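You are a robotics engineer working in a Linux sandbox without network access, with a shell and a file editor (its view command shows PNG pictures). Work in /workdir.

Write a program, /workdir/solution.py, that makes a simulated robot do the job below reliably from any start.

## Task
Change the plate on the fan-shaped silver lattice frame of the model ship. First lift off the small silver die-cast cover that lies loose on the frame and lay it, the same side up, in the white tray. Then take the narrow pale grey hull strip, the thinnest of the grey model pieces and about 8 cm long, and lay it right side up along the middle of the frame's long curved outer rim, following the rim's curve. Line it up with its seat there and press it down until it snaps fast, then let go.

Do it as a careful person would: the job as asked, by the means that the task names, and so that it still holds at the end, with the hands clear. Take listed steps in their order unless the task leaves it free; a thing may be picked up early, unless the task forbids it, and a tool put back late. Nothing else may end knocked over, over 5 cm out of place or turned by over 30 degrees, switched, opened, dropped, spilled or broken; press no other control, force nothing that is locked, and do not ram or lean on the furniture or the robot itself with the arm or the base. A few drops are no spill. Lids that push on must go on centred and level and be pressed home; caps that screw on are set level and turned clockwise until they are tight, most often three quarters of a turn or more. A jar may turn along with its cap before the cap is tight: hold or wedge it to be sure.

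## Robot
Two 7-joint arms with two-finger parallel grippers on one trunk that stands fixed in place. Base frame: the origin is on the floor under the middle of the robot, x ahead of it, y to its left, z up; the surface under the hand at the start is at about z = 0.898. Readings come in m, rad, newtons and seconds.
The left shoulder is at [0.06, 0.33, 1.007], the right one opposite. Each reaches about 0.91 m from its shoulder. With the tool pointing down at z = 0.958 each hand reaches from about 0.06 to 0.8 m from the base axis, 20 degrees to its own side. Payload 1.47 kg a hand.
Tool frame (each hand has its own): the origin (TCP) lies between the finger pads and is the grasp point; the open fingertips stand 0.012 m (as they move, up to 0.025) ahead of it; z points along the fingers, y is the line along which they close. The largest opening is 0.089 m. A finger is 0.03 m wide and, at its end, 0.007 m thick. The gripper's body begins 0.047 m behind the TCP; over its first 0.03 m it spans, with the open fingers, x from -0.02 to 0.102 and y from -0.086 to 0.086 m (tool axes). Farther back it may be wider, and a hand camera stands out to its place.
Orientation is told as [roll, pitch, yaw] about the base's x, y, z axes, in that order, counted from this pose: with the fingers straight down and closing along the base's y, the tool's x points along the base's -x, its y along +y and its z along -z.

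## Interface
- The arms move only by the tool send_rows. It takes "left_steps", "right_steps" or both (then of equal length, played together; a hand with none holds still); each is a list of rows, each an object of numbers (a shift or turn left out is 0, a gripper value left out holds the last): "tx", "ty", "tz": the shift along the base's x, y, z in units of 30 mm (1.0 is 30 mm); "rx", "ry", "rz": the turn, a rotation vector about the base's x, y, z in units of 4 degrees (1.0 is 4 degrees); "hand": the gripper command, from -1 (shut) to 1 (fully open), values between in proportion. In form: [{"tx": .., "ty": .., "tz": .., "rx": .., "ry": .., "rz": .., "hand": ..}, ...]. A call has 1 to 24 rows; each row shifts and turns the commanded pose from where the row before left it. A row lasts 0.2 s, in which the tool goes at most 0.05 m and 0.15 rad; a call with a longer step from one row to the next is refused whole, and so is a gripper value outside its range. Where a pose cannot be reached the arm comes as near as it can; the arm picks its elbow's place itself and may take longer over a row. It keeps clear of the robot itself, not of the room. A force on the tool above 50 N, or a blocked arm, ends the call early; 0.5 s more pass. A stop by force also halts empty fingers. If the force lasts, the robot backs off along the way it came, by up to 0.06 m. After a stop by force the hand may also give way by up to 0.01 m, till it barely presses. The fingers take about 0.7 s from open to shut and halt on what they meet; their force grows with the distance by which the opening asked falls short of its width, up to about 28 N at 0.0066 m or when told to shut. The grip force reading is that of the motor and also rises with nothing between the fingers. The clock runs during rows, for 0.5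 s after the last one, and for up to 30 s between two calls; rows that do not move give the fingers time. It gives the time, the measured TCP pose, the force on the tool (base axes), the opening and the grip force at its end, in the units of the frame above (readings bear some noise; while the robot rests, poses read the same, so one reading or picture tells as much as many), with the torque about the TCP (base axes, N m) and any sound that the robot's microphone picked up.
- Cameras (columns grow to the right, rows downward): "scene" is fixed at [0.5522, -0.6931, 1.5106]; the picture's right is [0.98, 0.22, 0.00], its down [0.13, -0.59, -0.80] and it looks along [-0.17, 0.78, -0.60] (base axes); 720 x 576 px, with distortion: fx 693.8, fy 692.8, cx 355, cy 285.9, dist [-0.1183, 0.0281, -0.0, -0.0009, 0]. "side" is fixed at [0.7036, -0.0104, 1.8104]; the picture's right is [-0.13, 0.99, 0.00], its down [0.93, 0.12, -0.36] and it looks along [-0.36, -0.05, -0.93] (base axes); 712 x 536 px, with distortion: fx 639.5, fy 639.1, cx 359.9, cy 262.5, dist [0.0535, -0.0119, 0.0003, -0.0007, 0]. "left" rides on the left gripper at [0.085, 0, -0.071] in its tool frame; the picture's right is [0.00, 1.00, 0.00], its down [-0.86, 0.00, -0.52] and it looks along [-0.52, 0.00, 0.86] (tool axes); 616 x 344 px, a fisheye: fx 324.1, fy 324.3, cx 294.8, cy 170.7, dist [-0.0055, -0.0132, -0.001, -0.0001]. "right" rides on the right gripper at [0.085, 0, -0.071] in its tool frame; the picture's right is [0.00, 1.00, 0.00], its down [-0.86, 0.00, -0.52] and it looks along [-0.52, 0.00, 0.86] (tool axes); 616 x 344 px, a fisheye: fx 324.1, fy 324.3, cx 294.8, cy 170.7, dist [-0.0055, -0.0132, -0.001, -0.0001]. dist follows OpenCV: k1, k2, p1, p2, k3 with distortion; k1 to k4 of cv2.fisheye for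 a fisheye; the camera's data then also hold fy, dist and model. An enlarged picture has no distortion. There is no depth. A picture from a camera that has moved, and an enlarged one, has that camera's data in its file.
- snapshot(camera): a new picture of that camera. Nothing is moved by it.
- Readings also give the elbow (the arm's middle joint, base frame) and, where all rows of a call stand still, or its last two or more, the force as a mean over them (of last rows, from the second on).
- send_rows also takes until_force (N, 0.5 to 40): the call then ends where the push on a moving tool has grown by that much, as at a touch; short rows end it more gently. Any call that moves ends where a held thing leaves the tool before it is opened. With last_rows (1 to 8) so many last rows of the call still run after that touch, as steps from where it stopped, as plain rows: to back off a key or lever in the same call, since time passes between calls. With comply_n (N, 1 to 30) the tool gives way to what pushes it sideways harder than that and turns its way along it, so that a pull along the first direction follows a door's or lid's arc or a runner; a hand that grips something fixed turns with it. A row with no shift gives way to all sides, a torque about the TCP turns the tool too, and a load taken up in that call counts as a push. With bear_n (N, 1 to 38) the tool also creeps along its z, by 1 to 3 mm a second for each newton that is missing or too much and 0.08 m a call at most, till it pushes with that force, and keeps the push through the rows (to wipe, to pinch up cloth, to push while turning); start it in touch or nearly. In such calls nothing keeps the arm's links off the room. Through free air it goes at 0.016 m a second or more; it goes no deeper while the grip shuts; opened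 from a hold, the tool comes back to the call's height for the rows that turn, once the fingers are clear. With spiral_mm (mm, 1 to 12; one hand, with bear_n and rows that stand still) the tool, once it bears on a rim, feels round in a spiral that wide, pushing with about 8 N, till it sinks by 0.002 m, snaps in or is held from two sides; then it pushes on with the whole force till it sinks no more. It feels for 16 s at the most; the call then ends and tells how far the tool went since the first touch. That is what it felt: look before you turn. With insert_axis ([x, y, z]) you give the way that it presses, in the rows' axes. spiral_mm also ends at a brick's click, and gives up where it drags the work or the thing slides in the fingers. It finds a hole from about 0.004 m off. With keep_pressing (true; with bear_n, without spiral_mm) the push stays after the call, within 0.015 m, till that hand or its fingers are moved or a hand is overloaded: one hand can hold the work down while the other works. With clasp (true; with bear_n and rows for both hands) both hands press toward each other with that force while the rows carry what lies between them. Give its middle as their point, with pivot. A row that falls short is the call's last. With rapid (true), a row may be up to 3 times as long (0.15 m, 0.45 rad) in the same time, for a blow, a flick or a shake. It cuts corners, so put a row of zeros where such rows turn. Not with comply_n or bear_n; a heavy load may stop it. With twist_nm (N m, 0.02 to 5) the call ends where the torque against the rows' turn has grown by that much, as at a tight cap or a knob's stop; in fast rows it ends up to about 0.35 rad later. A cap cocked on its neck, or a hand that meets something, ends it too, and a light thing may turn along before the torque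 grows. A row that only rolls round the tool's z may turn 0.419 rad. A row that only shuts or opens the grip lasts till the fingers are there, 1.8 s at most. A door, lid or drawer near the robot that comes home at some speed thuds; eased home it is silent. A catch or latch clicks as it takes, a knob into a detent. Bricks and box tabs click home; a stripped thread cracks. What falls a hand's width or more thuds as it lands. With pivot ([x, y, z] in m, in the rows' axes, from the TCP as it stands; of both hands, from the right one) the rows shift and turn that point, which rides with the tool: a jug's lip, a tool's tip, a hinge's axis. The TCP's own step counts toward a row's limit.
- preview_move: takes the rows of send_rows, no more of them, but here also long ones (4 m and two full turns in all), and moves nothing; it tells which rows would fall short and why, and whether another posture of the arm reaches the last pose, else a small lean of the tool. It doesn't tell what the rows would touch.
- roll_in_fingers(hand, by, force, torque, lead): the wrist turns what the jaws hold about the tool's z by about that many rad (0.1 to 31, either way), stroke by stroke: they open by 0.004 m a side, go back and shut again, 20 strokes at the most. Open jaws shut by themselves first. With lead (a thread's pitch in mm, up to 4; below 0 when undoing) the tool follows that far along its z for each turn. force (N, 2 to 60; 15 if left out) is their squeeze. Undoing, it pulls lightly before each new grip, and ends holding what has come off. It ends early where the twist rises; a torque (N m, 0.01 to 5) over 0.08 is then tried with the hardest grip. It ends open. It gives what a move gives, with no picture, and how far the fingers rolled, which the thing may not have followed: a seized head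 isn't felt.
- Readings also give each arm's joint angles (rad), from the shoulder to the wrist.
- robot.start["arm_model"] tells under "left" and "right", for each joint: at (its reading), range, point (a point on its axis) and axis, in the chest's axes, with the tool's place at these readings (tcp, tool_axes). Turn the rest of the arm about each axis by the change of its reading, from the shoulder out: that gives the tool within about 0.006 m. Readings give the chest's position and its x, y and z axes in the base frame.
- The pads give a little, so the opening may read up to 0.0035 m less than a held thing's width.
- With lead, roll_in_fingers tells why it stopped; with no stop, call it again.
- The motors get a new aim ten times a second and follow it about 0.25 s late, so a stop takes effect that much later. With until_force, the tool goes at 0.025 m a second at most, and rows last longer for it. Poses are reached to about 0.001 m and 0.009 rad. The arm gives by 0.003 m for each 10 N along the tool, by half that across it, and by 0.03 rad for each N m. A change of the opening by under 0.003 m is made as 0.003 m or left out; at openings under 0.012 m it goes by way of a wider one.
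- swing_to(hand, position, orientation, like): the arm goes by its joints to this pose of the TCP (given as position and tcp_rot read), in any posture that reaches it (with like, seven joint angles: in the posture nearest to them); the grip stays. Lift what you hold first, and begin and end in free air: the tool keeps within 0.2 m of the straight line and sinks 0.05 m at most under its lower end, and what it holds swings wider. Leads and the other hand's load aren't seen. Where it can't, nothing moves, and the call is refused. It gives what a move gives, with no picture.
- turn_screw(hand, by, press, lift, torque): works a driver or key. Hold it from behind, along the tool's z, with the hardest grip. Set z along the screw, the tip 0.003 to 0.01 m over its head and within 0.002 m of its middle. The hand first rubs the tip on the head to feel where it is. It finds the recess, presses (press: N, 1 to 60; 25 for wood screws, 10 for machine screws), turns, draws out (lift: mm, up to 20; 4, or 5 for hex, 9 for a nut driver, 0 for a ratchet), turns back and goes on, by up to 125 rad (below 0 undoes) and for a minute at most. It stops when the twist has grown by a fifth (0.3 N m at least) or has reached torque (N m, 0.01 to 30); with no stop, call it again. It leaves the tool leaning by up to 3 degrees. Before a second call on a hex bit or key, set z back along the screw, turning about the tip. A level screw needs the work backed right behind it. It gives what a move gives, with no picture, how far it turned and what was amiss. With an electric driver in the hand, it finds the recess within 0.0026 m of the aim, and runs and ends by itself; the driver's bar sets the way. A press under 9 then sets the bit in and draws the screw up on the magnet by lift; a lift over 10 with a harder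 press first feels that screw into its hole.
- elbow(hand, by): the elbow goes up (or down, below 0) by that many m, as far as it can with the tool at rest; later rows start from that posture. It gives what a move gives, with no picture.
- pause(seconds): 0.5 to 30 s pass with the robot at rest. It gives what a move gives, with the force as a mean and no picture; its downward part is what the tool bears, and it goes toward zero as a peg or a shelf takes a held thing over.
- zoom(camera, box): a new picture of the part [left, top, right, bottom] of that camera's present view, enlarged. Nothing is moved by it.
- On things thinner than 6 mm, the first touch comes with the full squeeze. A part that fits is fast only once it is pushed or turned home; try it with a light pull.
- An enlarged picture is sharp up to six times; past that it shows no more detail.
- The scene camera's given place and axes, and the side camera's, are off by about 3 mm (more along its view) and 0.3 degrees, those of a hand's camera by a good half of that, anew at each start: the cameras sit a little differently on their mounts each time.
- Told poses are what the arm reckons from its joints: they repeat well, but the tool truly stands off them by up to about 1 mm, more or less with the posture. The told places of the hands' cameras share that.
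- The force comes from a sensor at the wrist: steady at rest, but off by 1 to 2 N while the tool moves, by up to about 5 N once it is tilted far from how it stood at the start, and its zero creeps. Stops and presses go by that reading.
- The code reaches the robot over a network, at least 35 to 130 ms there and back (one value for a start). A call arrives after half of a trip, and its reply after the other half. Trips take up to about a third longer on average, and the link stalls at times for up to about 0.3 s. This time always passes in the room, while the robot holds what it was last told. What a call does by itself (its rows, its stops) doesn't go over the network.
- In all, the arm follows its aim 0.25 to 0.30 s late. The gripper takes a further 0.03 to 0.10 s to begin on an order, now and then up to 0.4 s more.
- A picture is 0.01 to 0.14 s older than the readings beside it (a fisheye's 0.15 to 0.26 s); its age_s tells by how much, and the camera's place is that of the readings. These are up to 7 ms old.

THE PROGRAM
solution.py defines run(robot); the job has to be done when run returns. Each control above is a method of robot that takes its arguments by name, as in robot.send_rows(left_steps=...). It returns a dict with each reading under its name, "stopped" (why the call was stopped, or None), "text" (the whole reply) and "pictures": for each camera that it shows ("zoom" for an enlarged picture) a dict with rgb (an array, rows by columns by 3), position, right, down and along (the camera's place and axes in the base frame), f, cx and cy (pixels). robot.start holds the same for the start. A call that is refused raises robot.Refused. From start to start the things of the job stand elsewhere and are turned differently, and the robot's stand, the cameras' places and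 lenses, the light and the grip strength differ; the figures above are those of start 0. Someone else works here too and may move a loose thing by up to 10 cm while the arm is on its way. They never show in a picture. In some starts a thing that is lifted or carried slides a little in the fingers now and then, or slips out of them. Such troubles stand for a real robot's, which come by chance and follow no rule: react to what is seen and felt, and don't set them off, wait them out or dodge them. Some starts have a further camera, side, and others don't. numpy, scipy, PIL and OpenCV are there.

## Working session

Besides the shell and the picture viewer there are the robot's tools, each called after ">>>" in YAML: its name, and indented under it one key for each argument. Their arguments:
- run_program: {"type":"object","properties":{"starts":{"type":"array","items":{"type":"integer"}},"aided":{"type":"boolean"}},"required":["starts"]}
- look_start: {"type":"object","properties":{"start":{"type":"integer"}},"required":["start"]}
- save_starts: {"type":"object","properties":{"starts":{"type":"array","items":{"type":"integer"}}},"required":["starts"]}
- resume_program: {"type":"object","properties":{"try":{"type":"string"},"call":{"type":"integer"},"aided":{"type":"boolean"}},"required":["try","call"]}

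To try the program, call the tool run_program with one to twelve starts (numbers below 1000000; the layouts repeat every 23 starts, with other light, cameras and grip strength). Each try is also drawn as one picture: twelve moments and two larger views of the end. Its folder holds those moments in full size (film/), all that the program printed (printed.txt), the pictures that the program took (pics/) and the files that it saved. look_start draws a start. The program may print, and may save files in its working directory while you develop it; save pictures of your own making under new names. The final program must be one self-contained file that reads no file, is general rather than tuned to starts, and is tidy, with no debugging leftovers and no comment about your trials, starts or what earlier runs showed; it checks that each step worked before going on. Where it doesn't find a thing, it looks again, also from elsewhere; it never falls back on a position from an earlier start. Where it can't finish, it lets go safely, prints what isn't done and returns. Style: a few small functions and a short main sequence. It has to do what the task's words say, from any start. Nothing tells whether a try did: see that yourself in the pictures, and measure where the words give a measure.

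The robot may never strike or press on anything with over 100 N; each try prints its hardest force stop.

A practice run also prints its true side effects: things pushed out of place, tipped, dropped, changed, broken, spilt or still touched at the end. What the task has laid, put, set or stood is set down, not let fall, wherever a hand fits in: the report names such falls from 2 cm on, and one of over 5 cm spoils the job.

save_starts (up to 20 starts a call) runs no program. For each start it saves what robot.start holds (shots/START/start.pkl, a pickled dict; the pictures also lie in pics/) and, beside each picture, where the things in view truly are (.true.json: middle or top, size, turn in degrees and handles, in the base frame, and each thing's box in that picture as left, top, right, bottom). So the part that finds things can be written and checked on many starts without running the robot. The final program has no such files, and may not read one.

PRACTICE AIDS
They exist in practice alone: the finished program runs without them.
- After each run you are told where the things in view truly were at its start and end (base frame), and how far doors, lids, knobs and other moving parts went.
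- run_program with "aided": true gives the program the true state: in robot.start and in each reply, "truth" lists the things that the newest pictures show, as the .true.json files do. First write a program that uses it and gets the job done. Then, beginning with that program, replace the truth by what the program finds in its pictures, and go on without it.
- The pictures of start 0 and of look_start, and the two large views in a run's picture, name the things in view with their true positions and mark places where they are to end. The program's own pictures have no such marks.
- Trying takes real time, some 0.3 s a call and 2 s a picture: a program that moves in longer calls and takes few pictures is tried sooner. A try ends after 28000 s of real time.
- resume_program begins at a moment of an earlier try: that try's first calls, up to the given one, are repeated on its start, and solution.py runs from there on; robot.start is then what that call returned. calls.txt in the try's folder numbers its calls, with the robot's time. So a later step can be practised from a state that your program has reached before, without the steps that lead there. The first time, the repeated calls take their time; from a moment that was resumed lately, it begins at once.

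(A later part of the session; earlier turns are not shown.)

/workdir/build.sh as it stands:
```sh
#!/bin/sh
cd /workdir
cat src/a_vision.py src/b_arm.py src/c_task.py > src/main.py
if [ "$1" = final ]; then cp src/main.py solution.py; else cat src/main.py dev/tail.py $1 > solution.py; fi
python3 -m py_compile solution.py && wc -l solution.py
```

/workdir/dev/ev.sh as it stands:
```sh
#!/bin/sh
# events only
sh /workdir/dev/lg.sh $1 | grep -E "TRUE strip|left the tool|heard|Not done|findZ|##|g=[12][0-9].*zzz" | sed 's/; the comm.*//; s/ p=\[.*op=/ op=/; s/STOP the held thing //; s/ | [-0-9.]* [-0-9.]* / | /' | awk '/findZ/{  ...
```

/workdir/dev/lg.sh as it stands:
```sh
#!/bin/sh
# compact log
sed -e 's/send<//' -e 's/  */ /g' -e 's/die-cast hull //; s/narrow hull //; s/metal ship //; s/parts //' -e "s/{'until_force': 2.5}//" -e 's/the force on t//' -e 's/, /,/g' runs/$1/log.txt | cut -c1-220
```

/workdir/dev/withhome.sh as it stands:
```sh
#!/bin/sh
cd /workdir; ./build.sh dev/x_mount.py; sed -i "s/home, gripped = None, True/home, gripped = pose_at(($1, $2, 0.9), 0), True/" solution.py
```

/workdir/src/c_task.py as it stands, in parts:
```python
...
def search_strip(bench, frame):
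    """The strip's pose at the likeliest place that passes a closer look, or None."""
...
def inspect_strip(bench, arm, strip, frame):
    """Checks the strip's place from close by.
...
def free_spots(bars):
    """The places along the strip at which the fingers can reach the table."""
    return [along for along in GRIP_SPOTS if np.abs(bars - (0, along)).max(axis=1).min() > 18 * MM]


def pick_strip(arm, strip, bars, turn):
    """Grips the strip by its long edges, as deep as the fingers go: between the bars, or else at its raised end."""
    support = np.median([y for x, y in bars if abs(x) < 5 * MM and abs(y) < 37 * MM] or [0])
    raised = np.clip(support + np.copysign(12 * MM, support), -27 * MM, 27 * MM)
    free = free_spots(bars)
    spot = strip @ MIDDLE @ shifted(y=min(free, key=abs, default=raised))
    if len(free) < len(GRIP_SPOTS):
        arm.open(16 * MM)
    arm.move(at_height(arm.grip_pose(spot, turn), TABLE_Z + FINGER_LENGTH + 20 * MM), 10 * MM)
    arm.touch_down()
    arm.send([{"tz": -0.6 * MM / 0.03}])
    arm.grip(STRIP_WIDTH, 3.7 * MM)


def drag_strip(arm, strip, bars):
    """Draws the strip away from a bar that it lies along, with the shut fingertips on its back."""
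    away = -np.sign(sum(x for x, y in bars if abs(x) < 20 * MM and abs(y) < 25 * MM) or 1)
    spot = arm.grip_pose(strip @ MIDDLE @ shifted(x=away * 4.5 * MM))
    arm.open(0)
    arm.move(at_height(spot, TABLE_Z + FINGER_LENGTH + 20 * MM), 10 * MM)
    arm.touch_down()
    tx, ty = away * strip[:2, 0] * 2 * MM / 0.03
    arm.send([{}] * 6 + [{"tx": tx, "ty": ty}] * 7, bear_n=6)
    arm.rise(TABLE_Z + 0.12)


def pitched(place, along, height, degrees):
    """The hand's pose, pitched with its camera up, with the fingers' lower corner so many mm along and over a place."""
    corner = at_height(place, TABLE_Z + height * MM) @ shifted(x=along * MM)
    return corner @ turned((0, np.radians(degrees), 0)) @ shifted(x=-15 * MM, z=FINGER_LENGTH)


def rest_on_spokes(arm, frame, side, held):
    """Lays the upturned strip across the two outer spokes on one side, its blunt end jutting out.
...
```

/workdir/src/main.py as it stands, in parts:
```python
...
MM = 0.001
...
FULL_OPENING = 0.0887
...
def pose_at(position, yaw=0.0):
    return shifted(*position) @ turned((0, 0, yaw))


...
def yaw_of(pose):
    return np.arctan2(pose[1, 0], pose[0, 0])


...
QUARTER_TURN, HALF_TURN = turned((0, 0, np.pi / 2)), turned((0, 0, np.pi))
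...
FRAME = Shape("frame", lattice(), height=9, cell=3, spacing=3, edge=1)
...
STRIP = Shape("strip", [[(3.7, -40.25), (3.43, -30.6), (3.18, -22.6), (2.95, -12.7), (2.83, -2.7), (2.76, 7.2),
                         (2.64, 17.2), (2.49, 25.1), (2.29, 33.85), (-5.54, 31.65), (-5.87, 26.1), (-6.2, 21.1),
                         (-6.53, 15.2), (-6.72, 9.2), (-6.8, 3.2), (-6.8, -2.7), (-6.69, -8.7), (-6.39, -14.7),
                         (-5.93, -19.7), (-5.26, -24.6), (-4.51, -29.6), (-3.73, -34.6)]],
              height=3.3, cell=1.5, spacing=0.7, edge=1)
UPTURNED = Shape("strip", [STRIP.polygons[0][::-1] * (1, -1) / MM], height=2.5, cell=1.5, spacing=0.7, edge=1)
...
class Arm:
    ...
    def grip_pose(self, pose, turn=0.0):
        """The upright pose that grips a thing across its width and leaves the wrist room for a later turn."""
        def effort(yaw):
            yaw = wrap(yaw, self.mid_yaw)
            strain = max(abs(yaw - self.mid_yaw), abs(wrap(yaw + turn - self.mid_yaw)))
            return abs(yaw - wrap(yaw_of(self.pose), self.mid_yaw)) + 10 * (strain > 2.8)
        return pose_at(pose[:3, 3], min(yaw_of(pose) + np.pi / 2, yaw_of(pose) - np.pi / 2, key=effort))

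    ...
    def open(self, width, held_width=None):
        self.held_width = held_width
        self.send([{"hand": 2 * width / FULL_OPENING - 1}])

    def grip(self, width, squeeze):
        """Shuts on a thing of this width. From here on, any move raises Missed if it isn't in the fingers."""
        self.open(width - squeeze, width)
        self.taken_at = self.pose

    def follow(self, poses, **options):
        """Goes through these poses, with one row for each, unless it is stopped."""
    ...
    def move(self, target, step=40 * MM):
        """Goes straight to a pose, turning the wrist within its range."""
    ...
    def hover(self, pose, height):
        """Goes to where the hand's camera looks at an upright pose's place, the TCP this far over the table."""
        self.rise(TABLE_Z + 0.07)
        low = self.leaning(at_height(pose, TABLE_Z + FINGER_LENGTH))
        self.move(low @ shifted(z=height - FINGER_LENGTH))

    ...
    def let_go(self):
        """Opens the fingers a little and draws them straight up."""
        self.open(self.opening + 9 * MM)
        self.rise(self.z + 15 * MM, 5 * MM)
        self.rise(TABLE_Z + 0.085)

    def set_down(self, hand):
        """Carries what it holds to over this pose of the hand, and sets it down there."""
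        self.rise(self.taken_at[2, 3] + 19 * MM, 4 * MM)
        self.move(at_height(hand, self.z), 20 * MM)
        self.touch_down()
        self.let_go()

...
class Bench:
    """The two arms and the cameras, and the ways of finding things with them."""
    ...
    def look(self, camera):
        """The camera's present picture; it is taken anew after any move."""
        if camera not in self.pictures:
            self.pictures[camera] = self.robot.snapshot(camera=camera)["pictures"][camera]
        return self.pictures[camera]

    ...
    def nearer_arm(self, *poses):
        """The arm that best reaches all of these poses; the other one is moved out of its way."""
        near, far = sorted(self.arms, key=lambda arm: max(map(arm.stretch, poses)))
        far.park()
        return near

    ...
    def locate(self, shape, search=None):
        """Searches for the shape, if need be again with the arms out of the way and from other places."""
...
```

>>> resume_program:
  try: "051_start53"
  call: 67
  aided: true

```text
start 53: the program ran to its end; ended at 234 s after 110 calls; force stops 0; side effects: none; picture: runs/053_start53/film.png
truly, at the start (base frame, m): die-cast hull cover middle [0.319, -0.151, 0.912], turned -90.0 degrees; parts tray top [0.62, -0.1, 0.903], turned -90.0 degrees; metal ship frame middle [0.288, -0.15, 0.903], turned -90.0 degrees; narrow hull strip middle [0.349, 0.098, 0.899], turned -90.0 degrees; starboard frame screw middle [0.207, -0.194, 0.913], turned to -0.0 degrees (shut 0.0, open 3240.0); tweezers middle [0.596, 0.03, 0.905], turned -21.0 degrees; tweezers leg middle [0.591, 0.038, 0.905], turned to -0.0 degrees (shut 0.0, open 5.0); port frame screw middle [0.207, -0.106, 0.913], turned to -0.0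 degrees (shut 0.0, open 3240.0); phone middle [0.595, 0.193, 0.906], turned -96.0 degrees; measuring cup middle [0.664, 0.06, 0.916], turned -90.0 degrees; remote number 6 key middle [0.661, 0.107, 0.917], slid to -0.0 (shut 0.0, open 0.001); parts tray middle [0.62, -0.1, 0.91], turned -90.0 degrees; remote number 5 key middle [0.664, 0.117, 0.917], slid to -0.0 (shut 0.0, open 0.001); wooden stick middle [0.673, 0.077, 0.911], turned 141.0 degrees; remote number 3 key middle [0.671, 0.104, 0.917], slid to -0.0 (shut 0.0, open 0.001); remote number 2 key middle [0.674, 0.114, 0.917], slid to -0.0 (shut 0.0, open 0.001)
truly, at the end (base frame, m): die-cast hull cover middle [0.616, -0.094, 0.909], turned -92.0 degrees; parts tray top [0.62, -0.1, 0.903], turned -90.0 degrees; metal ship frame middle [0.285, -0.15, 0.903], turned -90.0 degrees; bridge deck middle [0.348, 0.613, 0.907], turned -90.0 degrees; white charging plug middle [0.527, 0.469, 0.9], turned 180.0 degrees; work light key middle [0.573, 0.443, 0.936], slid to -0.0 (shut 0.0, open 0.001); model holder stand middle [0.56, -0.542, 0.93], turned -90.0 degrees; pipette middle [0.543, 0.408, 0.905], turned 8.0 degrees; mixing cup middle [0.581, 0.39, 0.92], turned -50.0 degrees; pocket work light middle [0.593, 0.438, 0.915], turned -90.0 degrees; cable clip middle [0.557, 0.305, 0.906], turned -62.0 degrees; window insert middle [0.599, -0.452, 0.901], turned -19.0 degrees; water bottle cap middle [0.35, 0.81, 1.051], turned -90.0 degrees; hand drill grip middle [0.597, -0.541, 0.914], turned -86.0 degrees; pink sanding stick middle [0.601, -0.485, 0.902], turned -28.0 degrees; computer mouse middle [0.611, -0.387, 0.918], turned -78.0 degrees
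truly, parts that move: starboard frame screw turns from 0 (shut) to 3240 (open) degrees: -0 at the start, -0 to -0 on the way, 0 at the end; tweezers leg turns from 0 (shut) to 5 (open) degrees: -0 at the start, -0 to -0 on the way, -0 at the end; port frame screw turns from 0 (shut) to 3240 (open) degrees: -0 at the start, -0 to -0 on the way, 0 at the end; remote number 6 key slides from 0 (shut) to 1 (open) mm: -0 at the start, -0 to -0 on the way, -0 at the end; remote number 5 key slides from 0 (shut) to 1 (open) mm: -0 at the start, -0 to -0 on the way, -0 at the end; remote number 3 key slides from 0 (shut) to 1 (open) mm: -0 at the start, -0 to -0 on the way, -0 at the end; remote number 2 key slides from 0 (shut) to 1 (open) mm: -0 at the start, -0 to -0 on the way, -0 at the end; nipper handle turns from 0 (shut) to 16 (open) degrees: -0 at the start, -0 to -0 on the way, -0 at the end
slips 0
```

```bash
cd /workdir && sh dev/lg.sh 053_start53 | cut -c1-170 | grep -v -E "snapshot|find|fit|zoom" | sed -n '15,60p'
```

```text
 17 116.4 R follow n=1 p=[384.0,-137.0,982.9] rot=[-0.1,0.3,-89.8] F=[0.2,-0.2,-0.4] op=13.9 g=0 
 18 117.8 R open n=1 p=[384.0,-136.9,983.0] rot=[-0.2,0.2,-89.8] F=[0.0,-0.2,0.0] op=88.8 g=0 
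 19 118.7 R follow n=1 p=[384.3,-136.7,1017.7] rot=[0.3,0.0,-89.8] F=[0.1,0.1,-0.3] op=88.8 g=0 
 24 124.9 R open n=1 p=[384.5,-136.8,1017.6] rot=[0.3,0.0,-89.8] F=[0.1,-0.2,-0.2] op=24.1 g=0 
 25 125.9 R follow n=2 p=[386.2,-148.5,955.9] rot=[0.1,-0.3,-89.7] F=[-0.2,-0.3,0.0] op=24.1 g=0 
 28 127.4 R open n=1 p=[386.2,-148.6,956.4] rot=[0.2,-0.2,-89.8] F=[0.0,-0.2,-0.1] op=0.0 g=23 
 29 128.4 R follow n=2 p=[388.8,-149.0,943.1] rot=[-0.3,0.1,-89.8] F=[0.1,-0.1,-0.2] op=0.0 g=23 
 30 133.2 R touch_down n=24  p=[389.5,-149.2,924.9] rot=[-0.2,0.1,-89.8] F=[0.3,0.0,0.2] op=0.0 g=23 STOP  
 TRUE strip ([0.387,-0.151,0.899],-90.0,1)
 31 134.4 R touch_down n=12  p=[389.6,-149.0,924.9] rot=[-0.2,0.1,-89.8] F=[0.3,-0.1,0.3] op=0.0 g=23 STOP  
 32 137.7 R drag_strip n=13 {'bear_n': 6} p=[402.9,-148.0,924.8] rot=[-0.3,0.2,-89.7] F=[-3.2,-0.3,7.1] op=0.0 g=22 
 TRUE strip ([0.4,-0.15,0.899],-90.0,2)
 33 138.9 R follow n=3 p=[403.4,-149.3,1015.6] rot=[-0.1,0.2,-89.7] F=[0.1,-0.2,-0.3] op=0.0 g=22 
 TRUE strip ([0.4,-0.151,0.899],-90.0,0)
 34 139.7 R follow n=1 p=[403.1,-149.2,1017.5] rot=[-0.2,0.1,-89.8] F=[0.2,-0.2,-0.2] op=0.0 g=22 
 39 146.9 R open n=1 p=[403.2,-149.2,1017.4] rot=[-0.2,0.1,-89.8] F=[0.3,-0.2,-0.2] op=24.1 g=0 
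 40 147.9 R follow n=2 p=[403.1,-144.9,956.7] rot=[-0.3,0.0,-89.8] F=[0.2,0.0,-0.1] op=24.1 g=0 
 43 149.9 R open n=1 p=[403.3,-145.2,956.5] rot=[-0.2,0.1,-89.8] F=[0.3,-0.3,-0.1] op=15.8 g=0 
 44 151.1 R follow n=3 p=[397.3,-169.6,943.0] rot=[0.3,-0.1,-89.8] F=[0.3,-0.3,0.0] op=15.8 g=0 
 45 155.6 R touch_down n=24  p=[397.3,-169.8,925.2] rot=[0.2,-0.1,-89.8] F=[-0.1,-0.1,0.2] op=15.8 g=0 STOP  
 46 156.8 R touch_down n=13  p=[397.3,-169.7,925.2] rot=[0.2,-0.1,-89.8] F=[0.3,0.1,0.0] op=15.8 g=0 STOP  
 47 157.6 R pick_strip n=1 p=[397.3,-169.7,925.2] rot=[0.2,-0.1,-89.8] F=[0.2,-0.4,-0.1] op=15.8 g=0 
 48 158.6 R open n=1 p=[397.3,-169.7,924.3] rot=[0.2,-0.1,-90.3] F=[0.0,-0.2,0.3] op=5.9 g=0 
 TRUE strip ([0.398,-0.151,0.901],-91.0,52)
 49 159.6 R open n=1 p=[398.1,-168.5,924.5] rot=[0.3,-0.1,-90.3] F=[1.4,0.0,0.3] op=14.9 g=0 
 TRUE frame ([0.287,-0.15,0.903],-90.0,0)
 TRUE strip ([0.396,-0.15,0.899],-91.0,0)
 50 161.1 R follow n=4 p=[397.6,-168.7,939.5] rot=[0.3,-0.1,-90.2] F=[-0.2,-0.3,-0.3] op=14.9 g=0 
 TRUE frame ([0.286,-0.15,0.903],-90.0,0)
 51 162.1 R follow n=2 p=[397.1,-169.6,983.8] rot=[0.3,0.0,-90.3] F=[0.1,-0.2,0.1] op=14.9 g=0 
 52 163.5 R open n=1 p=[397.1,-169.5,983.5] rot=[0.2,-0.1,-90.3] F=[0.0,0.0,-0.6] op=88.4 g=0 
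 53 164.3 R follow n=1 p=[397.2,-168.9,1018.2] rot=[0.0,0.0,-89.8] F=[0.6,-0.2,-0.2] op=88.4 g=0 
 58 172.3 R open n=1 p=[397.2,-168.9,1017.7] rot=[-0.1,-0.1,-89.8] F=[0.1,0.0,-0.3] op=24.4 g=0 
 59 173.3 R follow n=2 p=[400.9,-145.8,956.5] rot=[-0.1,0.0,-90.7] F=[0.4,-0.2,-0.3] op=24.4 g=0 
 62 174.9 R open n=1 p=[400.6,-145.4,956.7] rot=[-0.1,0.1,-91.1] F=[0.1,-0.2,-0.2] op=0.0 g=20 
 63 175.9 R follow n=2 p=[397.9,-147.4,942.5] rot=[-0.1,0.0,-91.1] F=[-0.2,0.1,-0.1] op=0.0 g=20 
 64 180.6 R touch_down n=24  p=[398.4,-147.3,924.8] rot=[-0.1,0.1,-91.1] F=[-0.1,-0.3,0.4] op=0.0 g=22 STOP  
 TRUE strip ([0.396,-0.151,0.899],-91.0,1)
 65 181.7 R touch_down n=12  p=[398.7,-147.0,924.8] rot=[-0.1,0.1,-91.1] F=[0.0,0.0,0.1] op=0.0 g=20 STOP  
 66 184.9 R drag_strip n=13 {'bear_n': 6} p=[412.1,-146.4,924.9] rot=[0.2,0.0,-91.0] F=[-2.7,-0.4,6.0] op=0.0 g=22 
 TRUE strip ([0.409,-0.15,0.899],-91.0,2)
 67 186.1 R follow n=3 p=[411.9,-147.6,1015.4] rot=[0.4,0.0,-91.0] F=[-0.1,-0.3,-0.1] op=0.0 g=21 
 TRUE strip ([0.409,-0.15,0.899],-91.0,0)
 68 187.0 R follow n=1 p=[412.1,-147.8,1017.7] rot=[0.3,-0.1,-91.0] F=[0.2,0.0,-0.4] op=0.0 g=21 
 73 192.8 R open n=1 p=[412.1,-147.8,1017.6] rot=[0.3,-0.1,-91.1] F=[0.1,0.0,-0.3] op=24.1 g=0 
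 74 193.8 R follow n=2 p=[412.8,-144.3,956.5] rot=[-0.1,0.2,-90.6] F=[0.1,0.1,-0.5] op=24.1 g=0 
```

```bash
cd /workdir && sh dev/ev.sh 053_start53 | tail -12; python3 - <<'EOF'
p='/workdir/src/c_task.py'; s=open(p).read()
s=s.replace('''.max(axis=1).min() > 18 * MM]''','''.max(axis=1).min() > 19 * MM]''')
s=s.replace('''        arm.open(16 * MM)
''','''        arm.open(19 * MM)
''')
s=s.replace('''[{"tx": tx, "ty": ty}] * 7, bear_n=6)''','''[{"tx": tx, "ty": ty}] * 9, bear_n=6)''')
open(p,'w').write(s)
EOF
sh dev/withhome.sh 0.40 0.20
```

```text
 TRUE strip ([0.409,-0.15,0.899],-91.0,0)
 findZ strip (413.0 -144.7 900.9 | -0.50) 0.92 0.48
 TRUE strip ([0.408,-0.15,0.899],-91.0,0)
 TRUE strip ([0.408,-0.15,0.917],-91.0,0)
 TRUE strip ([0.34,-0.152,0.918],-91.0,0)
 TRUE strip ([0.34,-0.152,0.919],-91.0,0)
 TRUE strip ([0.372,-0.151,0.916],-90.0,0)
 TRUE strip ([0.372,-0.151,0.91],-90.0,0)
 TRUE strip ([0.373,-0.151,0.91],-90.0,0)
 TRUE strip ([0.373,-0.151,0.91],-89.0,0)
102 226.3 R work_in n=3 {'bear_n': 12} op=0.0 g=22 {'heard': 'snap'}
 TRUE strip ([0.371,-0.152,0.909],-90.0,0)
831 solution.py
```

>>> resume_program:
  try: "051_start51"
  call: 189
  aided: true

```text
start 51: the program ran to its end; ended at 818 s after 426 calls; force stops 0; side effects: spine strip tipped; picture: runs/054_start51/film.png
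truly, at the start (base frame, m): die-cast hull cover middle [0.496, -0.051, 0.912], turned -90.0 degrees; parts tray top [0.67, 0.0, 0.903], turned -90.0 degrees; metal ship frame middle [0.465, -0.05, 0.903], turned -90.0 degrees; narrow hull strip middle [0.399, 0.198, 0.899], turned -90.0 degrees; tweezers middle [0.646, 0.13, 0.905], turned -21.0 degrees; tweezers leg middle [0.641, 0.138, 0.905], turned to -0.0 degrees (shut 0.0, open 5.0); strip of black tape middle [0.599, -0.161, 0.9], turned -90.0 degrees; phone middle [0.645, 0.293, 0.906], turned -96.0 degrees; parts tray middle [0.67, 0.0, 0.91], turned -90.0 degrees; remote number 9 key middle [0.701, 0.21, 0.917], slid to -0.0 (shut 0.0, open 0.001); remote number 8 key middle [0.704, 0.22, 0.917], slid to -0.0 (shut 0.0, open 0.001); measuring cup middle [0.714, 0.16, 0.916], turned -90.0 degrees; remote number 6 key middle [0.711, 0.207, 0.917], slid to -0.0 (shut 0.0, open 0.001); remote number 7 key middle [0.707, 0.231, 0.917], slid to -0.0 (shut 0.0, open 0.001); remote number 5 key middle [0.714, 0.217, 0.917], slid to -0.0 (shut 0.0, open 0.001); wooden stick middle [0.723, 0.177, 0.911], turned 141.0 degrees
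truly, at the end (base frame, m): die-cast hull cover middle [0.672, 0.004, 0.909], turned 90.0 degrees; parts tray top [0.67, 0.0, 0.903], turned -90.0 degrees; metal ship frame middle [0.463, -0.05, 0.903], turned -90.0 degrees; model holder stand middle [0.61, -0.442, 0.93], turned -90.0 degrees; pipette middle [0.593, 0.508, 0.905], turned 8.0 degrees; black pigment tub middle [0.584, -0.589, 0.922], turned -90.0 degrees; bridge deck middle [0.398, 0.713, 0.907], turned -90.0 degrees; narrow hull strip middle [0.4, 0.188, 0.903], turned 91.0 degrees; cable clip middle [0.607, 0.405, 0.906], turned -62.0 degrees; white charging plug middle [0.577, 0.569, 0.9], turned 180.0 degrees; work light key middle [0.623, 0.543, 0.936], slid to -0.0 (shut 0.0, open 0.001); mixing cup middle [0.631, 0.49, 0.92], turned -50.0 degrees; hand drill grip middle [0.647, -0.441, 0.914], turned -86.0 degrees; pocket work light middle [0.643, 0.538, 0.915], turned -90.0 degrees; lamp remote key middle [0.663, 0.443, 0.922], slid to -0.0 (shut 0.0, open 0.001); work light dimmer key middle [0.667, 0.543, 0.936], slid to -0.0 (shut 0.0, open 0.001)
truly, parts that move: tweezers leg turns from 0 (shut) to 5 (open) degrees: -0 at the start, -0 to -0 on the way, -0 at the end; remote number 9 key slides from 0 (shut) to 1 (open) mm: -0 at the start, -0 to -0 on the way, -0 at the end; remote number 8 key slides from 0 (shut) to 1 (open) mm: -0 at the start, -0 to -0 on the way, -0 at the end; remote number 6 key slides from 0 (shut) to 1 (open) mm: -0 at the start, -0 to -0 on the way, -0 at the end; remote number 7 key slides from 0 (shut) to 1 (open) mm: -0 at the start, -0 to -0 on the way, -0 at the end; remote number 5 key slides from 0 (shut) to 1 (open) mm: -0 at the start, -0 to -0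 on the way, -0 at the end; work light key slides from 0 (shut) to 1 (open) mm: -0 at the start, -0 to -0 on the way, -0 at the end; nipper handle turns from 0 (shut) to 16 (open) degrees: -0 at the start, -0 to -0 on the way, -0 at the end
Not done it did not snap into its seat
slips 1
```

```bash
cd /workdir && sh dev/lg.sh 054_start51 | cut -c1-150 | grep -v -E "snapshot|find|fit|zoom" | head -70
```

```text
 TRUE cover ([0.672,0.004,0.909],90.0,0)
 TRUE tray ([0.67,0.0],-90.0)
 TRUE frame ([0.465,-0.05,0.903],-90.0,0)
 TRUE strip ([0.472,-0.041,0.908],56.0,177)
 6 233.1 L open n=1 p=[453.9,2.6,1017.8] rot=[0.3,0.1,-87.8] F=[0.4,0.4,-0.1] op=23.6 g=0 
 7 234.8 L follow n=5 p=[472.0,-53.6,955.7] rot=[0.1,0.2,-125.2] F=[0.6,0.8,-1.0] op=23.6 g=0 
 10 236.8 L open n=1 p=[471.8,-53.7,955.9] rot=[0.2,0.2,-125.2] F=[0.8,0.4,-0.3] op=18.8 g=0 
 11 238.0 L follow n=3 p=[457.1,-62.1,943.4] rot=[0.1,-0.2,-124.2] F=[0.6,0.6,-0.7] op=18.8 g=0 
 12 241.4 L touch_down n=24  p=[457.0,-61.8,932.4] rot=[0.1,-0.2,-124.2] F=[0.6,0.9,0.4] op=18.8 g=0 STOP  
 13 242.6 L touch_down n=20  p=[457.1,-61.9,932.5] rot=[0.1,-0.2,-124.2] F=[0.8,0.8,0.7] op=18.8 g=0 STOP  
 14 243.5 L pick_strip n=1 p=[457.2,-61.9,932.5] rot=[0.1,-0.2,-124.2] F=[0.4,1.0,3.0] op=18.8 g=0 
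 15 244.7 L open n=1 p=[456.9,-61.8,932.2] rot=[-0.2,-0.1,-124.2] F=[0.3,0.5,0.3] op=8.4 g=20 
 TRUE frame ([0.463,-0.049,0.903],-90.0,0)
 TRUE strip ([0.472,-0.041,0.908],55.0,179)
 16 246.3 L follow n=5 p=[456.9,-61.9,950.7] rot=[-0.2,-0.1,-124.2] F=[0.4,0.7,0.1] op=8.4 g=19 
 TRUE strip ([0.472,-0.041,0.927],55.0,180)
 17 249.7 L follow n=14 p=[399.1,199.6,950.4] rot=[-0.2,0.0,-90.2] F=[1.0,0.7,0.0] op=8.4 g=20 
 TRUE strip ([0.4,0.225,0.927],89.0,180)
 18 255.2 L touch_down n=24  p=[399.5,199.9,926.8] rot=[-0.3,0.0,-90.2] F=[0.5,0.4,0.1] op=8.4 g=20 
 TRUE strip ([0.4,0.226,0.903],89.0,180)
 19 257.0 L touch_down n=14  p=[399.6,199.8,923.0] rot=[-0.3,0.0,-90.2] F=[0.2,0.6,0.4] op=8.4 g=20 STOP  
 TRUE strip ([0.401,0.226,0.899],89.0,180)
 20 258.3 L touch_down n=10  p=[399.6,199.8,923.0] rot=[-0.3,0.0,-90.2] F=[0.0,0.5,0.4] op=8.4 g=20 STOP  
 21 259.3 L open n=1 p=[399.6,199.7,923.3] rot=[-0.3,0.0,-90.2] F=[0.0,0.5,0.6] op=16.8 g=0 
 TRUE strip ([0.401,0.225,0.899],89.0,178)
 22 260.7 L follow n=4 p=[399.5,200.0,938.0] rot=[-0.3,0.0,-90.2] F=[0.4,0.5,-0.1] op=17.2 g=0 
 23 261.7 L follow n=2 p=[399.0,200.0,983.5] rot=[0.0,-0.1,-90.0] F=[0.4,0.4,-0.1] op=17.2 g=0 
 28 267.8 L open n=1 p=[399.1,200.1,983.2] rot=[0.0,-0.1,-90.0] F=[0.4,0.3,-0.2] op=24.0 g=0 
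 29 268.6 L follow n=1 p=[402.5,219.1,956.3] rot=[-0.1,-0.2,-90.5] F=[0.6,0.5,0.0] op=24.0 g=0 
 32 270.2 L follow n=2 p=[399.6,219.1,942.0] rot=[0.0,-0.1,-90.5] F=[0.5,0.3,-0.1] op=24.0 g=0 
 33 275.4 L touch_down n=24  p=[399.9,219.2,923.1] rot=[0.0,-0.1,-90.5] F=[0.3,0.1,0.6] op=24.0 g=0 STOP  
 34 276.6 L touch_down n=10  p=[400.0,219.2,923.1] rot=[0.0,-0.1,-90.5] F=[0.1,0.5,0.3] op=24.0 g=0 STOP  
 35 277.4 L pick_strip n=1 p=[400.1,219.1,923.1] rot=[0.0,-0.1,-90.5] F=[0.1,0.5,2.0] op=24.0 g=0 
 36 278.6 L open n=1 p=[400.2,219.1,922.9] rot=[0.0,0.0,-90.9] F=[0.2,0.7,3.0] op=9.2 g=19 
 TRUE strip ([0.401,0.225,0.899],90.0,178)
 37 280.2 L follow n=5 p=[399.6,219.4,942.0] rot=[0.1,0.0,-90.9] F=[0.8,0.4,-0.5] op=9.2 g=19 
 TRUE strip ([0.401,0.226,0.918],90.0,178)
 38 284.8 L follow n=20 p=[425.8,31.0,941.1] rot=[-0.3,0.0,112.9] F=[0.6,0.5,0.0] op=9.2 g=19 
 TRUE strip ([0.428,0.026,0.917],-66.0,179)
 39 287.9 L touch_down n=24  p=[426.1,30.8,932.2] rot=[-0.2,0.0,113.1] F=[0.5,0.8,0.0] op=9.2 g=19 STOP  
 TRUE strip ([0.428,0.026,0.908],-66.0,179)
 40 289.2 L touch_down n=20  p=[426.1,30.8,932.2] rot=[-0.3,0.1,113.1] F=[0.2,1.1,1.3] op=9.2 g=19 STOP  
 41 290.2 L open n=1 p=[426.0,30.8,932.4] rot=[-0.2,0.0,113.1] F=[0.7,0.8,0.1] op=18.4 g=0 
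 TRUE strip ([0.428,0.026,0.908],-66.0,177)
 42 291.6 L follow n=4 p=[425.7,31.3,947.0] rot=[-0.3,0.0,113.1] F=[0.8,0.8,-0.8] op=18.4 g=0 
 43 292.4 L follow n=1 p=[425.4,31.3,982.9] rot=[-0.3,0.1,113.0] F=[0.5,0.5,-0.1] op=18.4 g=0 
 44 293.2 L open n=1 p=[425.7,31.3,982.9] rot=[-0.2,0.0,113.1] F=[0.7,0.7,-0.2] op=18.4 g=0 
 45 295.6 L follow n=9 p=[410.8,67.7,981.5] rot=[0.3,66.1,112.9] F=[3.0,0.9,2.4] op=18.4 g=0 
 46 297.6 L follow n=7 p=[410.8,67.6,927.5] rot=[-0.8,65.9,112.5] F=[2.7,0.5,2.2] op=18.4 g=0 
 47 298.8 L open n=1 p=[411.5,68.3,927.3] rot=[-0.8,65.9,112.5] F=[2.6,1.0,2.1] op=8.0 g=22 
 TRUE strip ([0.428,0.026,0.908],-70.0,177)
 48 300.1 L follow n=3 p=[410.7,67.3,937.5] rot=[0.3,66.1,113.0] F=[2.7,0.4,2.3] op=8.0 g=22 
 TRUE strip ([0.427,0.024,0.918],-71.0,176)
 49 302.5 L follow n=9 p=[399.8,247.2,936.2] rot=[-0.3,66.2,90.4] F=[3.6,1.2,2.3] op=8.0 g=22 
 TRUE strip ([0.398,0.201,0.917],-93.0,177)
 50 307.5 L follow n=22 p=[400.2,149.3,937.7] rot=[-0.1,-27.7,90.4] F=[-1.5,-0.1,0.0] op=8.4 g=15 
 TRUE strip ([0.4,0.195,0.912],91.0,25)
 51 308.5 L open n=1 p=[400.2,149.4,937.7] rot=[0.4,-28.1,90.3] F=[-1.7,0.5,-1.3] op=17.2 g=0 
 TRUE strip ([0.408,0.194,0.899],85.0,178)
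 52 309.9 L follow n=4 p=[400.2,149.7,952.4] rot=[0.3,-28.1,90.3] F=[-1.2,0.5,-1.5] op=17.2 g=0 
 53 310.7 L follow n=1 p=[400.5,149.8,982.8] rot=[0.3,-28.0,90.3] F=[-1.2,0.8,-1.1] op=17.2 g=0 
 58 316.6 L open n=1 p=[400.5,149.8,982.7] rot=[0.3,-28.1,90.3] F=[-1.4,0.5,-1.1] op=24.4 g=0 
 59 318.2 L follow n=5 p=[409.7,189.4,956.3] rot=[-0.3,-0.2,85.3] F=[0.8,0.4,-0.1] op=24.4 g=0 
 62 319.9 L follow n=2 p=[408.7,190.4,943.1] rot=[0.0,0.1,85.3] F=[0.6,0.5,-0.3] op=24.4 g=0 
 63 324.9 L touch_down n=24  p=[409.0,190.2,922.9] rot=[0.0,0.1,85.3] F=[0.3,0.6,0.0] op=24.4 g=0 STOP  
 64 326.1 L touch_down n=10  p=[409.1,190.2,922.9] rot=[0.0,0.1,85.3] F=[0.3,0.4,-0.1] op=24.4 g=0 STOP  
 65 326.9 L pick_strip n=1 p=[409.2,190.2,922.9] rot=[0.0,0.2,85.3] F=[0.0,0.8,2.0] op=24.4 g=0 
 66 328.5 L open n=1 p=[408.4,190.8,922.9] rot=[0.0,0.0,85.3] F=[0.7,0.4,-0.1] op=9.2 g=18 
 TRUE strip ([0.41,0.194,0.899],86.0,178)
 67 330.1 L follow n=5 p=[408.9,190.2,941.7] rot=[-0.1,0.1,85.3] F=[0.5,0.3,-0.5] op=9.2 g=18 
```

```bash
cd /workdir && sh dev/lg.sh 054_start51 | grep -E "TRUE strip|n=22|left the tool|Not done" | awk '/n=22|left the tool|Not done/{print prev; print substr($0,1,120); k=2; next} {if(k>0){print; k--}; prev=$0}' | head -90; sh dev/lg.sh 050_start0 | grep -E "##" | cut -c1-140
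```

```text
 TRUE strip ([0.398,0.201,0.917],-93.0,177)
 50 307.5 L follow n=22 p=[400.2,149.3,937.7] rot=[-0.1,-27.7,90.4] F=[-1.5,-0.1,0.0] op=8.4 g=15 
 TRUE strip ([0.4,0.195,0.912],91.0,25)
 TRUE strip ([0.408,0.194,0.899],85.0,178)
 TRUE strip ([0.399,0.204,0.919],-92.0,177)
 82 364.7 L follow n=22 p=[400.2,149.3,937.1] rot=[-0.1,-28.3,89.9] F=[-2.0,0.6,0.0] op=8.4 g=21 
 TRUE strip ([0.401,0.193,0.912],90.0,24)
 TRUE strip ([0.417,0.19,0.899],87.0,178)
 TRUE strip ([0.399,0.203,0.919],-92.0,177)
114 420.8 L follow n=22 p=[399.8,149.8,937.1] rot=[0.2,-28.0,89.9] F=[-0.4,0.9,-0.7] op=8.4 g=15 
 TRUE strip ([0.4,0.193,0.912],90.0,24)
 TRUE strip ([0.404,0.19,0.899],84.0,178)
 TRUE strip ([0.398,0.207,0.919],-93.0,177)
146 478.0 L follow n=22 p=[400.2,149.6,936.7] rot=[-0.2,-28.2,90.1] F=[-0.8,0.3,-0.9] op=8.4 g=20 
 TRUE strip ([0.401,0.192,0.912],89.0,24)
 TRUE strip ([0.405,0.189,0.899],83.0,178)
 TRUE strip ([0.4,0.207,0.92],-90.0,180)
178 535.1 L follow n=22 p=[399.9,149.6,936.8] rot=[0.0,-28.5,90.1] F=[-0.9,1.0,-0.4] op=2.8 g=14 STOP the held thing lef
 TRUE strip ([0.4,0.191,0.912],90.0,84)
 TRUE strip ([0.4,0.188,0.903],91.0,90)
 TRUE strip ([0.4,0.188,0.903],91.0,90)
Not done it did not snap into its seat
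## 0 ok blunt ([0.349,0.148,0.899],-90.0,0) -> ([0.35,0.141,0.899],87.0,178)
## 1 ok pointed ([0.35,0.141,0.899],87.0,178) -> ([0.347,0.134,0.899],-94.0,0)
## 2 ok pointed ([0.347,0.134,0.899],-94.0,0) -> ([0.355,0.139,0.899],-87.0,0)
## 3 ok pointed ([0.355,0.139,0.899],-87.0,0) -> ([0.357,0.14,0.899],-89.0,0)
## 4 ok blunt ([0.357,0.14,0.899],-89.0,0) -> ([0.354,0.14,0.899],85.0,178)
## 5 MISSED turn pointed @-28 ([0.354,0.14,0.899],85.0,178) -> ([0.331,0.133,0.899],-90.0,178)
## 6 ok blunt ([0.331,0.133,0.899],-90.0,178) -> ([0.348,0.139,0.899],78.0,0)
## 7 ok blunt ([0.348,0.139,0.899],78.0,0) -> ([0.357,0.134,0.899],79.0,178)
## 8 ok pointed ([0.357,0.134,0.899],79.0,178) -> ([0.345,0.132,0.899],-93.0,0)
## 9 ok blunt ([0.345,0.132,0.899],-93.0,0) -> ([0.35,0.139,0.899],85.0,178)
```

```bash
cd /workdir && sh dev/lg.sh 050_start0 | grep -E "TRUE strip|n=22|left the tool|##" | awk '/n=22|left the tool/{print prev2; print prev; print substr($0,1,120); k=2; next} /##/{print substr($0,1,20); next} {if(k>0){print; k--}; prev2=prev; prev=$0}' | head -64; diff <(sed -n '/^def pitched/,/^def sight_seat/p' runs/050_start0/solution.py) <(sed -n '/^def pitched/,/^def sight_seat/p' src/c_task.py)
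```

```text
 TRUE strip ([0.359,-0.035,0.917],-69.0,12)
 TRUE strip ([0.348,0.159,0.916],-91.0,12)
 25 54.4 L follow n=22 p=[347.0,101.9,936.6] rot=[0.3,-28.3,90.1] F=[0.4,0.1,0.3] op=8.8 g=20 
 TRUE strip ([0.348,0.145,0.913],89.0,155)
 TRUE strip ([0.35,0.141,0.899],87.0,178)
## 0 ok blunt ([0.34
 TRUE strip ([0.358,-0.03,0.918],115.0,178)
 TRUE strip ([0.347,0.166,0.917],92.0,178)
 59 109.3 L follow n=22 p=[348.4,100.6,936.7] rot=[-0.1,-28.0,89.9] F=[1.3,-0.7,2.3] op=8.5 g=21 
 TRUE strip ([0.349,0.136,0.914],-94.0,28)
 TRUE strip ([0.347,0.134,0.899],-94.0,0)
## 1 ok pointed ([0.
 TRUE strip ([0.36,-0.037,0.919],109.0,1)
 TRUE strip ([0.346,0.158,0.917],86.0,0)
 93 173.0 L follow n=22 p=[348.8,101.0,937.6] rot=[-0.1,-28.2,90.5] F=[0.7,0.0,0.7] op=7.6 g=22 
 TRUE strip ([0.347,0.142,0.913],-84.0,157)
 TRUE strip ([0.355,0.139,0.899],-87.0,0)
## 2 ok pointed ([0.
 TRUE strip ([0.36,-0.036,0.919],110.0,0)
 TRUE strip ([0.347,0.158,0.917],88.0,0)
127 235.4 L follow n=22 p=[349.2,100.9,937.2] rot=[0.2,-27.9,90.1] F=[0.8,-0.3,1.4] op=7.6 g=22 
 TRUE strip ([0.348,0.142,0.913],-84.0,158)
 TRUE strip ([0.357,0.14,0.899],-89.0,0)
## 3 ok pointed ([0.
 TRUE strip ([0.36,-0.035,0.916],-66.0,13)
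 TRUE strip ([0.35,0.16,0.918],-88.0,13)
159 291.2 L follow n=22 p=[347.8,101.0,937.5] rot=[0.0,-28.4,90.1] F=[0.9,0.4,0.9] op=8.5 g=20 
 TRUE strip ([0.349,0.143,0.914],88.0,155)
 TRUE strip ([0.354,0.14,0.899],85.0,178)
## 4 ok blunt ([0.35
 TRUE strip ([0.357,-0.03,0.917],114.0,178)
 TRUE strip ([0.348,0.165,0.918],91.0,178)
193 348.6 L follow n=22 p=[348.2,101.1,936.6] rot=[0.0,-27.8,90.0] F=[0.5,-0.9,0.7] op=2.9 g=14 
 TRUE strip ([0.349,0.136,0.912],-91.0,80)
 TRUE strip ([0.331,0.133,0.899],-90.0,178)
## 5 MISSED turn poi
 TRUE strip ([0.359,-0.036,0.918],-69.0,177)
 TRUE strip ([0.348,0.159,0.918],-90.0,177)
226 402.6 L follow n=22 p=[348.4,101.0,936.5] rot=[-0.3,-27.9,90.3] F=[0.9,-0.4,0.1] op=8.5 g=19 
 TRUE strip ([0.348,0.142,0.912],90.0,25)
 TRUE strip ([0.348,0.139,0.899],78.0,0)
## 6 ok blunt ([0.33
 TRUE strip ([0.361,-0.041,0.918],-69.0,1)
 TRUE strip ([0.348,0.152,0.918],-91.0,1)
260 468.8 L follow n=22 p=[348.3,100.6,936.8] rot=[-0.1,-28.2,90.4] F=[1.0,-0.4,1.3] op=8.5 g=16 
 TRUE strip ([0.349,0.138,0.914],88.0,156)
 TRUE strip ([0.357,0.134,0.899],79.0,178)
## 7 ok blunt ([0.34
 TRUE strip ([0.357,-0.03,0.918],114.0,177)
 TRUE strip ([0.347,0.166,0.919],92.0,177)
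294 527.3 L follow n=22 p=[348.3,101.4,937.5] rot=[0.1,-28.1,90.2] F=[0.4,0.1,1.0] op=8.5 g=21 
 TRUE strip ([0.348,0.135,0.915],-92.0,28)
 TRUE strip ([0.345,0.132,0.899],-93.0,0)
## 8 ok pointed ([0.
 TRUE strip ([0.358,-0.034,0.915],-68.0,12)
 TRUE strip ([0.348,0.16,0.916],-91.0,12)
326 581.4 L follow n=22 p=[347.7,100.9,937.2] rot=[0.2,-28.0,90.1] F=[1.0,-0.8,0.8] op=8.5 g=20 
 TRUE strip ([0.347,0.144,0.915],89.0,153)
 TRUE strip ([0.35,0.139,0.899],85.0,178)
## 9 ok blunt ([0.34
7,11c7,14
< def rest_on_spokes(arm, frame, side):
<     """Lays the held strip across the two outer spokes on one side. Returns its place; x points to its free end."""
<     between = frame @ shifted(x=-RADII[-1] * MM) @ turned((0, 0, side * np.radians(22.5))) @ shifted(x=144 * MM)
<     rest = level(between @ turned((0, 0, side * np.pi / 2)) @ shifted(x=10 * MM))
<     arm.set_down(arm.grip_pose(rest @ QUARTER_TURN))
---
> def rest_on_spokes(arm, frame, side, held):
>     """Lays the upturned strip across the two outer spokes on one side, its blunt end jutting out.
> 
>     Returns its place, with x pointing to that end.
>     """
>     between = frame @ shifted(x=-RADII[-1] * MM) @ turned((0, 0, side * np.radians(22.5))) @ shifted(x=180 * MM)
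>     rest = level(between @ turned((0, 0, side * np.pi / 2)) @ shifted(x=14 * MM))
>     arm.set_down(pose_at(rest[:3, 3], yaw_of(rest @ QUARTER_TURN) - yaw_of(held)))
```

```bash
cd /workdir && sh dev/lg.sh 054_start51 | sed -n '/^ *28 /,/^ *32 /p' | cut -c1-150; sh dev/lg.sh 054_start51 | sed -n '/^ *58 /,/^ *62 /p' | cut -c1-150; ls runs/054_start51/film
```

```text
 28 267.8 L open n=1 p=[399.1,200.1,983.2] rot=[0.0,-0.1,-90.0] F=[0.4,0.3,-0.2] op=24.0 g=0 
 29 268.6 L follow n=1 p=[402.5,219.1,956.3] rot=[-0.1,-0.2,-90.5] F=[0.6,0.5,0.0] op=24.0 g=0 
 30 snapshot {'camera': 'left'}
 fit frame (544.4 -48.7 906.7 | 0.00 0.00 0.44) -> (550.3 -25.4 906.5 | -0.01 -0.00 4.36) 0.05
 31 zoom {'camera': 'left','box': [161,118,421,248]}
 findZ strip (402.2 223.7 900.1 | 1.51 1.54 -2.50) 0.69 0.18
 findZ UPT (402.1 219.7 899.8 | 1.67 1.83 -0.65) 0.91 0.12
 findZ strip (402.2 223.7 900.1 | 1.51 1.54 -2.50) 0.69 0.18
 findZ UPT (402.1 219.7 899.8 | 1.67 1.83 -0.65) 0.91 0.12
 32 270.2 L follow n=2 p=[399.6,219.1,942.0] rot=[0.0,-0.1,-90.5] F=[0.5,0.3,-0.1] op=24.0 g=0 
 58 316.6 L open n=1 p=[400.5,149.8,982.7] rot=[0.3,-28.1,90.3] F=[-1.4,0.5,-1.1] op=24.4 g=0 
 59 318.2 L follow n=5 p=[409.7,189.4,956.3] rot=[-0.3,-0.2,85.3] F=[0.8,0.4,-0.1] op=24.4 g=0 
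 60 snapshot {'camera': 'left'}
 fit frame (550.5 -47.0 908.0 | 0.00 0.00 -0.12) -> (551.6 -47.0 908.2 | 0.00 0.00 -0.17) 0.03
 61 zoom {'camera': 'left','box': [166,123,426,253]}
 findZ strip (411.0 194.1 901.1 | -1.13 -2.09 -6.70) 0.76 0.00
 findZ UPT (410.7 190.5 900.7 | -1.60 2.62 -4.83) 0.91 0.00
 findZ strip (411.0 194.1 901.1 | -1.13 -2.09 -6.70) 0.76 0.00
 findZ UPT (410.7 190.5 900.7 | -1.60 2.62 -4.83) 0.91 0.00
 62 319.9 L follow n=2 p=[408.7,190.4,943.1] rot=[0.0,0.1,85.3] F=[0.6,0.5,-0.3] op=24.4 g=0 
00_0s.png
01_49s.png
02_98s.png
03_190s.png
04_277s.png
05_413s.png
06_535s.png
07_579s.png
08_631s.png
09_715s.png
10_771s.png
11_818s.png
```

```bash
cd /workdir && cat > dev/x_cycle.py <<'EOF'

def truth(bench):
    bench.look('left'); bench.look('right')
    return _SEEN['narrow hull strip']
def turn_over(arm, rest, place, ending):
    arm.open(20 * MM)
    arm.move(pitched(rest, 22, 60, 66))
    arm.move(pitched(rest, 22, 5, 66), 8 * MM)
    arm.grip(8.5 * MM, 3 * MM)
    arm.move(pitched(rest, 22, 15, 66), 4 * MM)
    arm.move(pitched(place, 30, 15, 66), 20 * MM)
    swing = [(30, 15 - a / 7 + 64 * np.sin(np.radians(a)), 66 - a) for a in range(8, 113, 8)]
    arm.follow([pitched(place, *way) for way in [*swing, *np.linspace(swing[-1], (-25, 24, -28), 9)[1:]]])
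    if ending: arm.follow([pitched(place, *way) for way in np.linspace((-25, 24, -28), ending, 6)[1:]])
    arm.note=(_SEEN['narrow hull strip'],round(arm.opening*1000,1))
    arm.let_go()
ENDS=[(-35,1.5,0),(-33,6.5,-10),(-35,1.5,0),(-31,15.5,-28)]
def _run(robot):
    bench=Bench(robot); home=None; n=0
    for k in range(14):
        frame = bench.locate(FRAME)
        strip = bench.locate(STRIP, lambda: search_strip(bench, frame))
        home = strip if home is None else home
        arm = bench.nearer_arm(home); before=_SEEN['narrow hull strip']; stage='pick'; arm.note=None; ending=None
        try:
            strip, shape, bars = inspect_strip(bench, arm, strip, frame)
            pick_strip(arm, strip, bars, 0); held=np.linalg.inv(arm.pose)@strip
            if len(free_spots(bars))<17:
                arm.set_down(arm.grip_pose(home)); stage='home'
            else:
                side = np.sign((home - frame)[:3, 3] @ frame[:3, 1]); stage='rest'
                rest = rest_on_spokes(arm, frame, side, held if shape is UPTURNED else held@HALF_TURN)
                if shape is UPTURNED: ending=ENDS[n%len(ENDS)]; n+=1
                else: ending=ENDS[0]
                stage='turn'
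                turn_over(arm, rest, pose_at(home[:3, 3], yaw_of(frame) + side * np.pi / 2), ending); stage='ok'
        except Missed:
            stage='MISSED '+stage+' @%.0f'%np.degrees(arm.reply[arm.side+'_tcp_rot'][1])
            arm.let_go(); arm.open(FULL_OPENING)
        arm.hover(arm.grip_pose(home), 0.12)
        print('##',k,stage,ending,before[2],'->',arm.note,'->',truth(bench))
EOF
./build.sh dev/x_cycle.py
```

```text
859 solution.py
```

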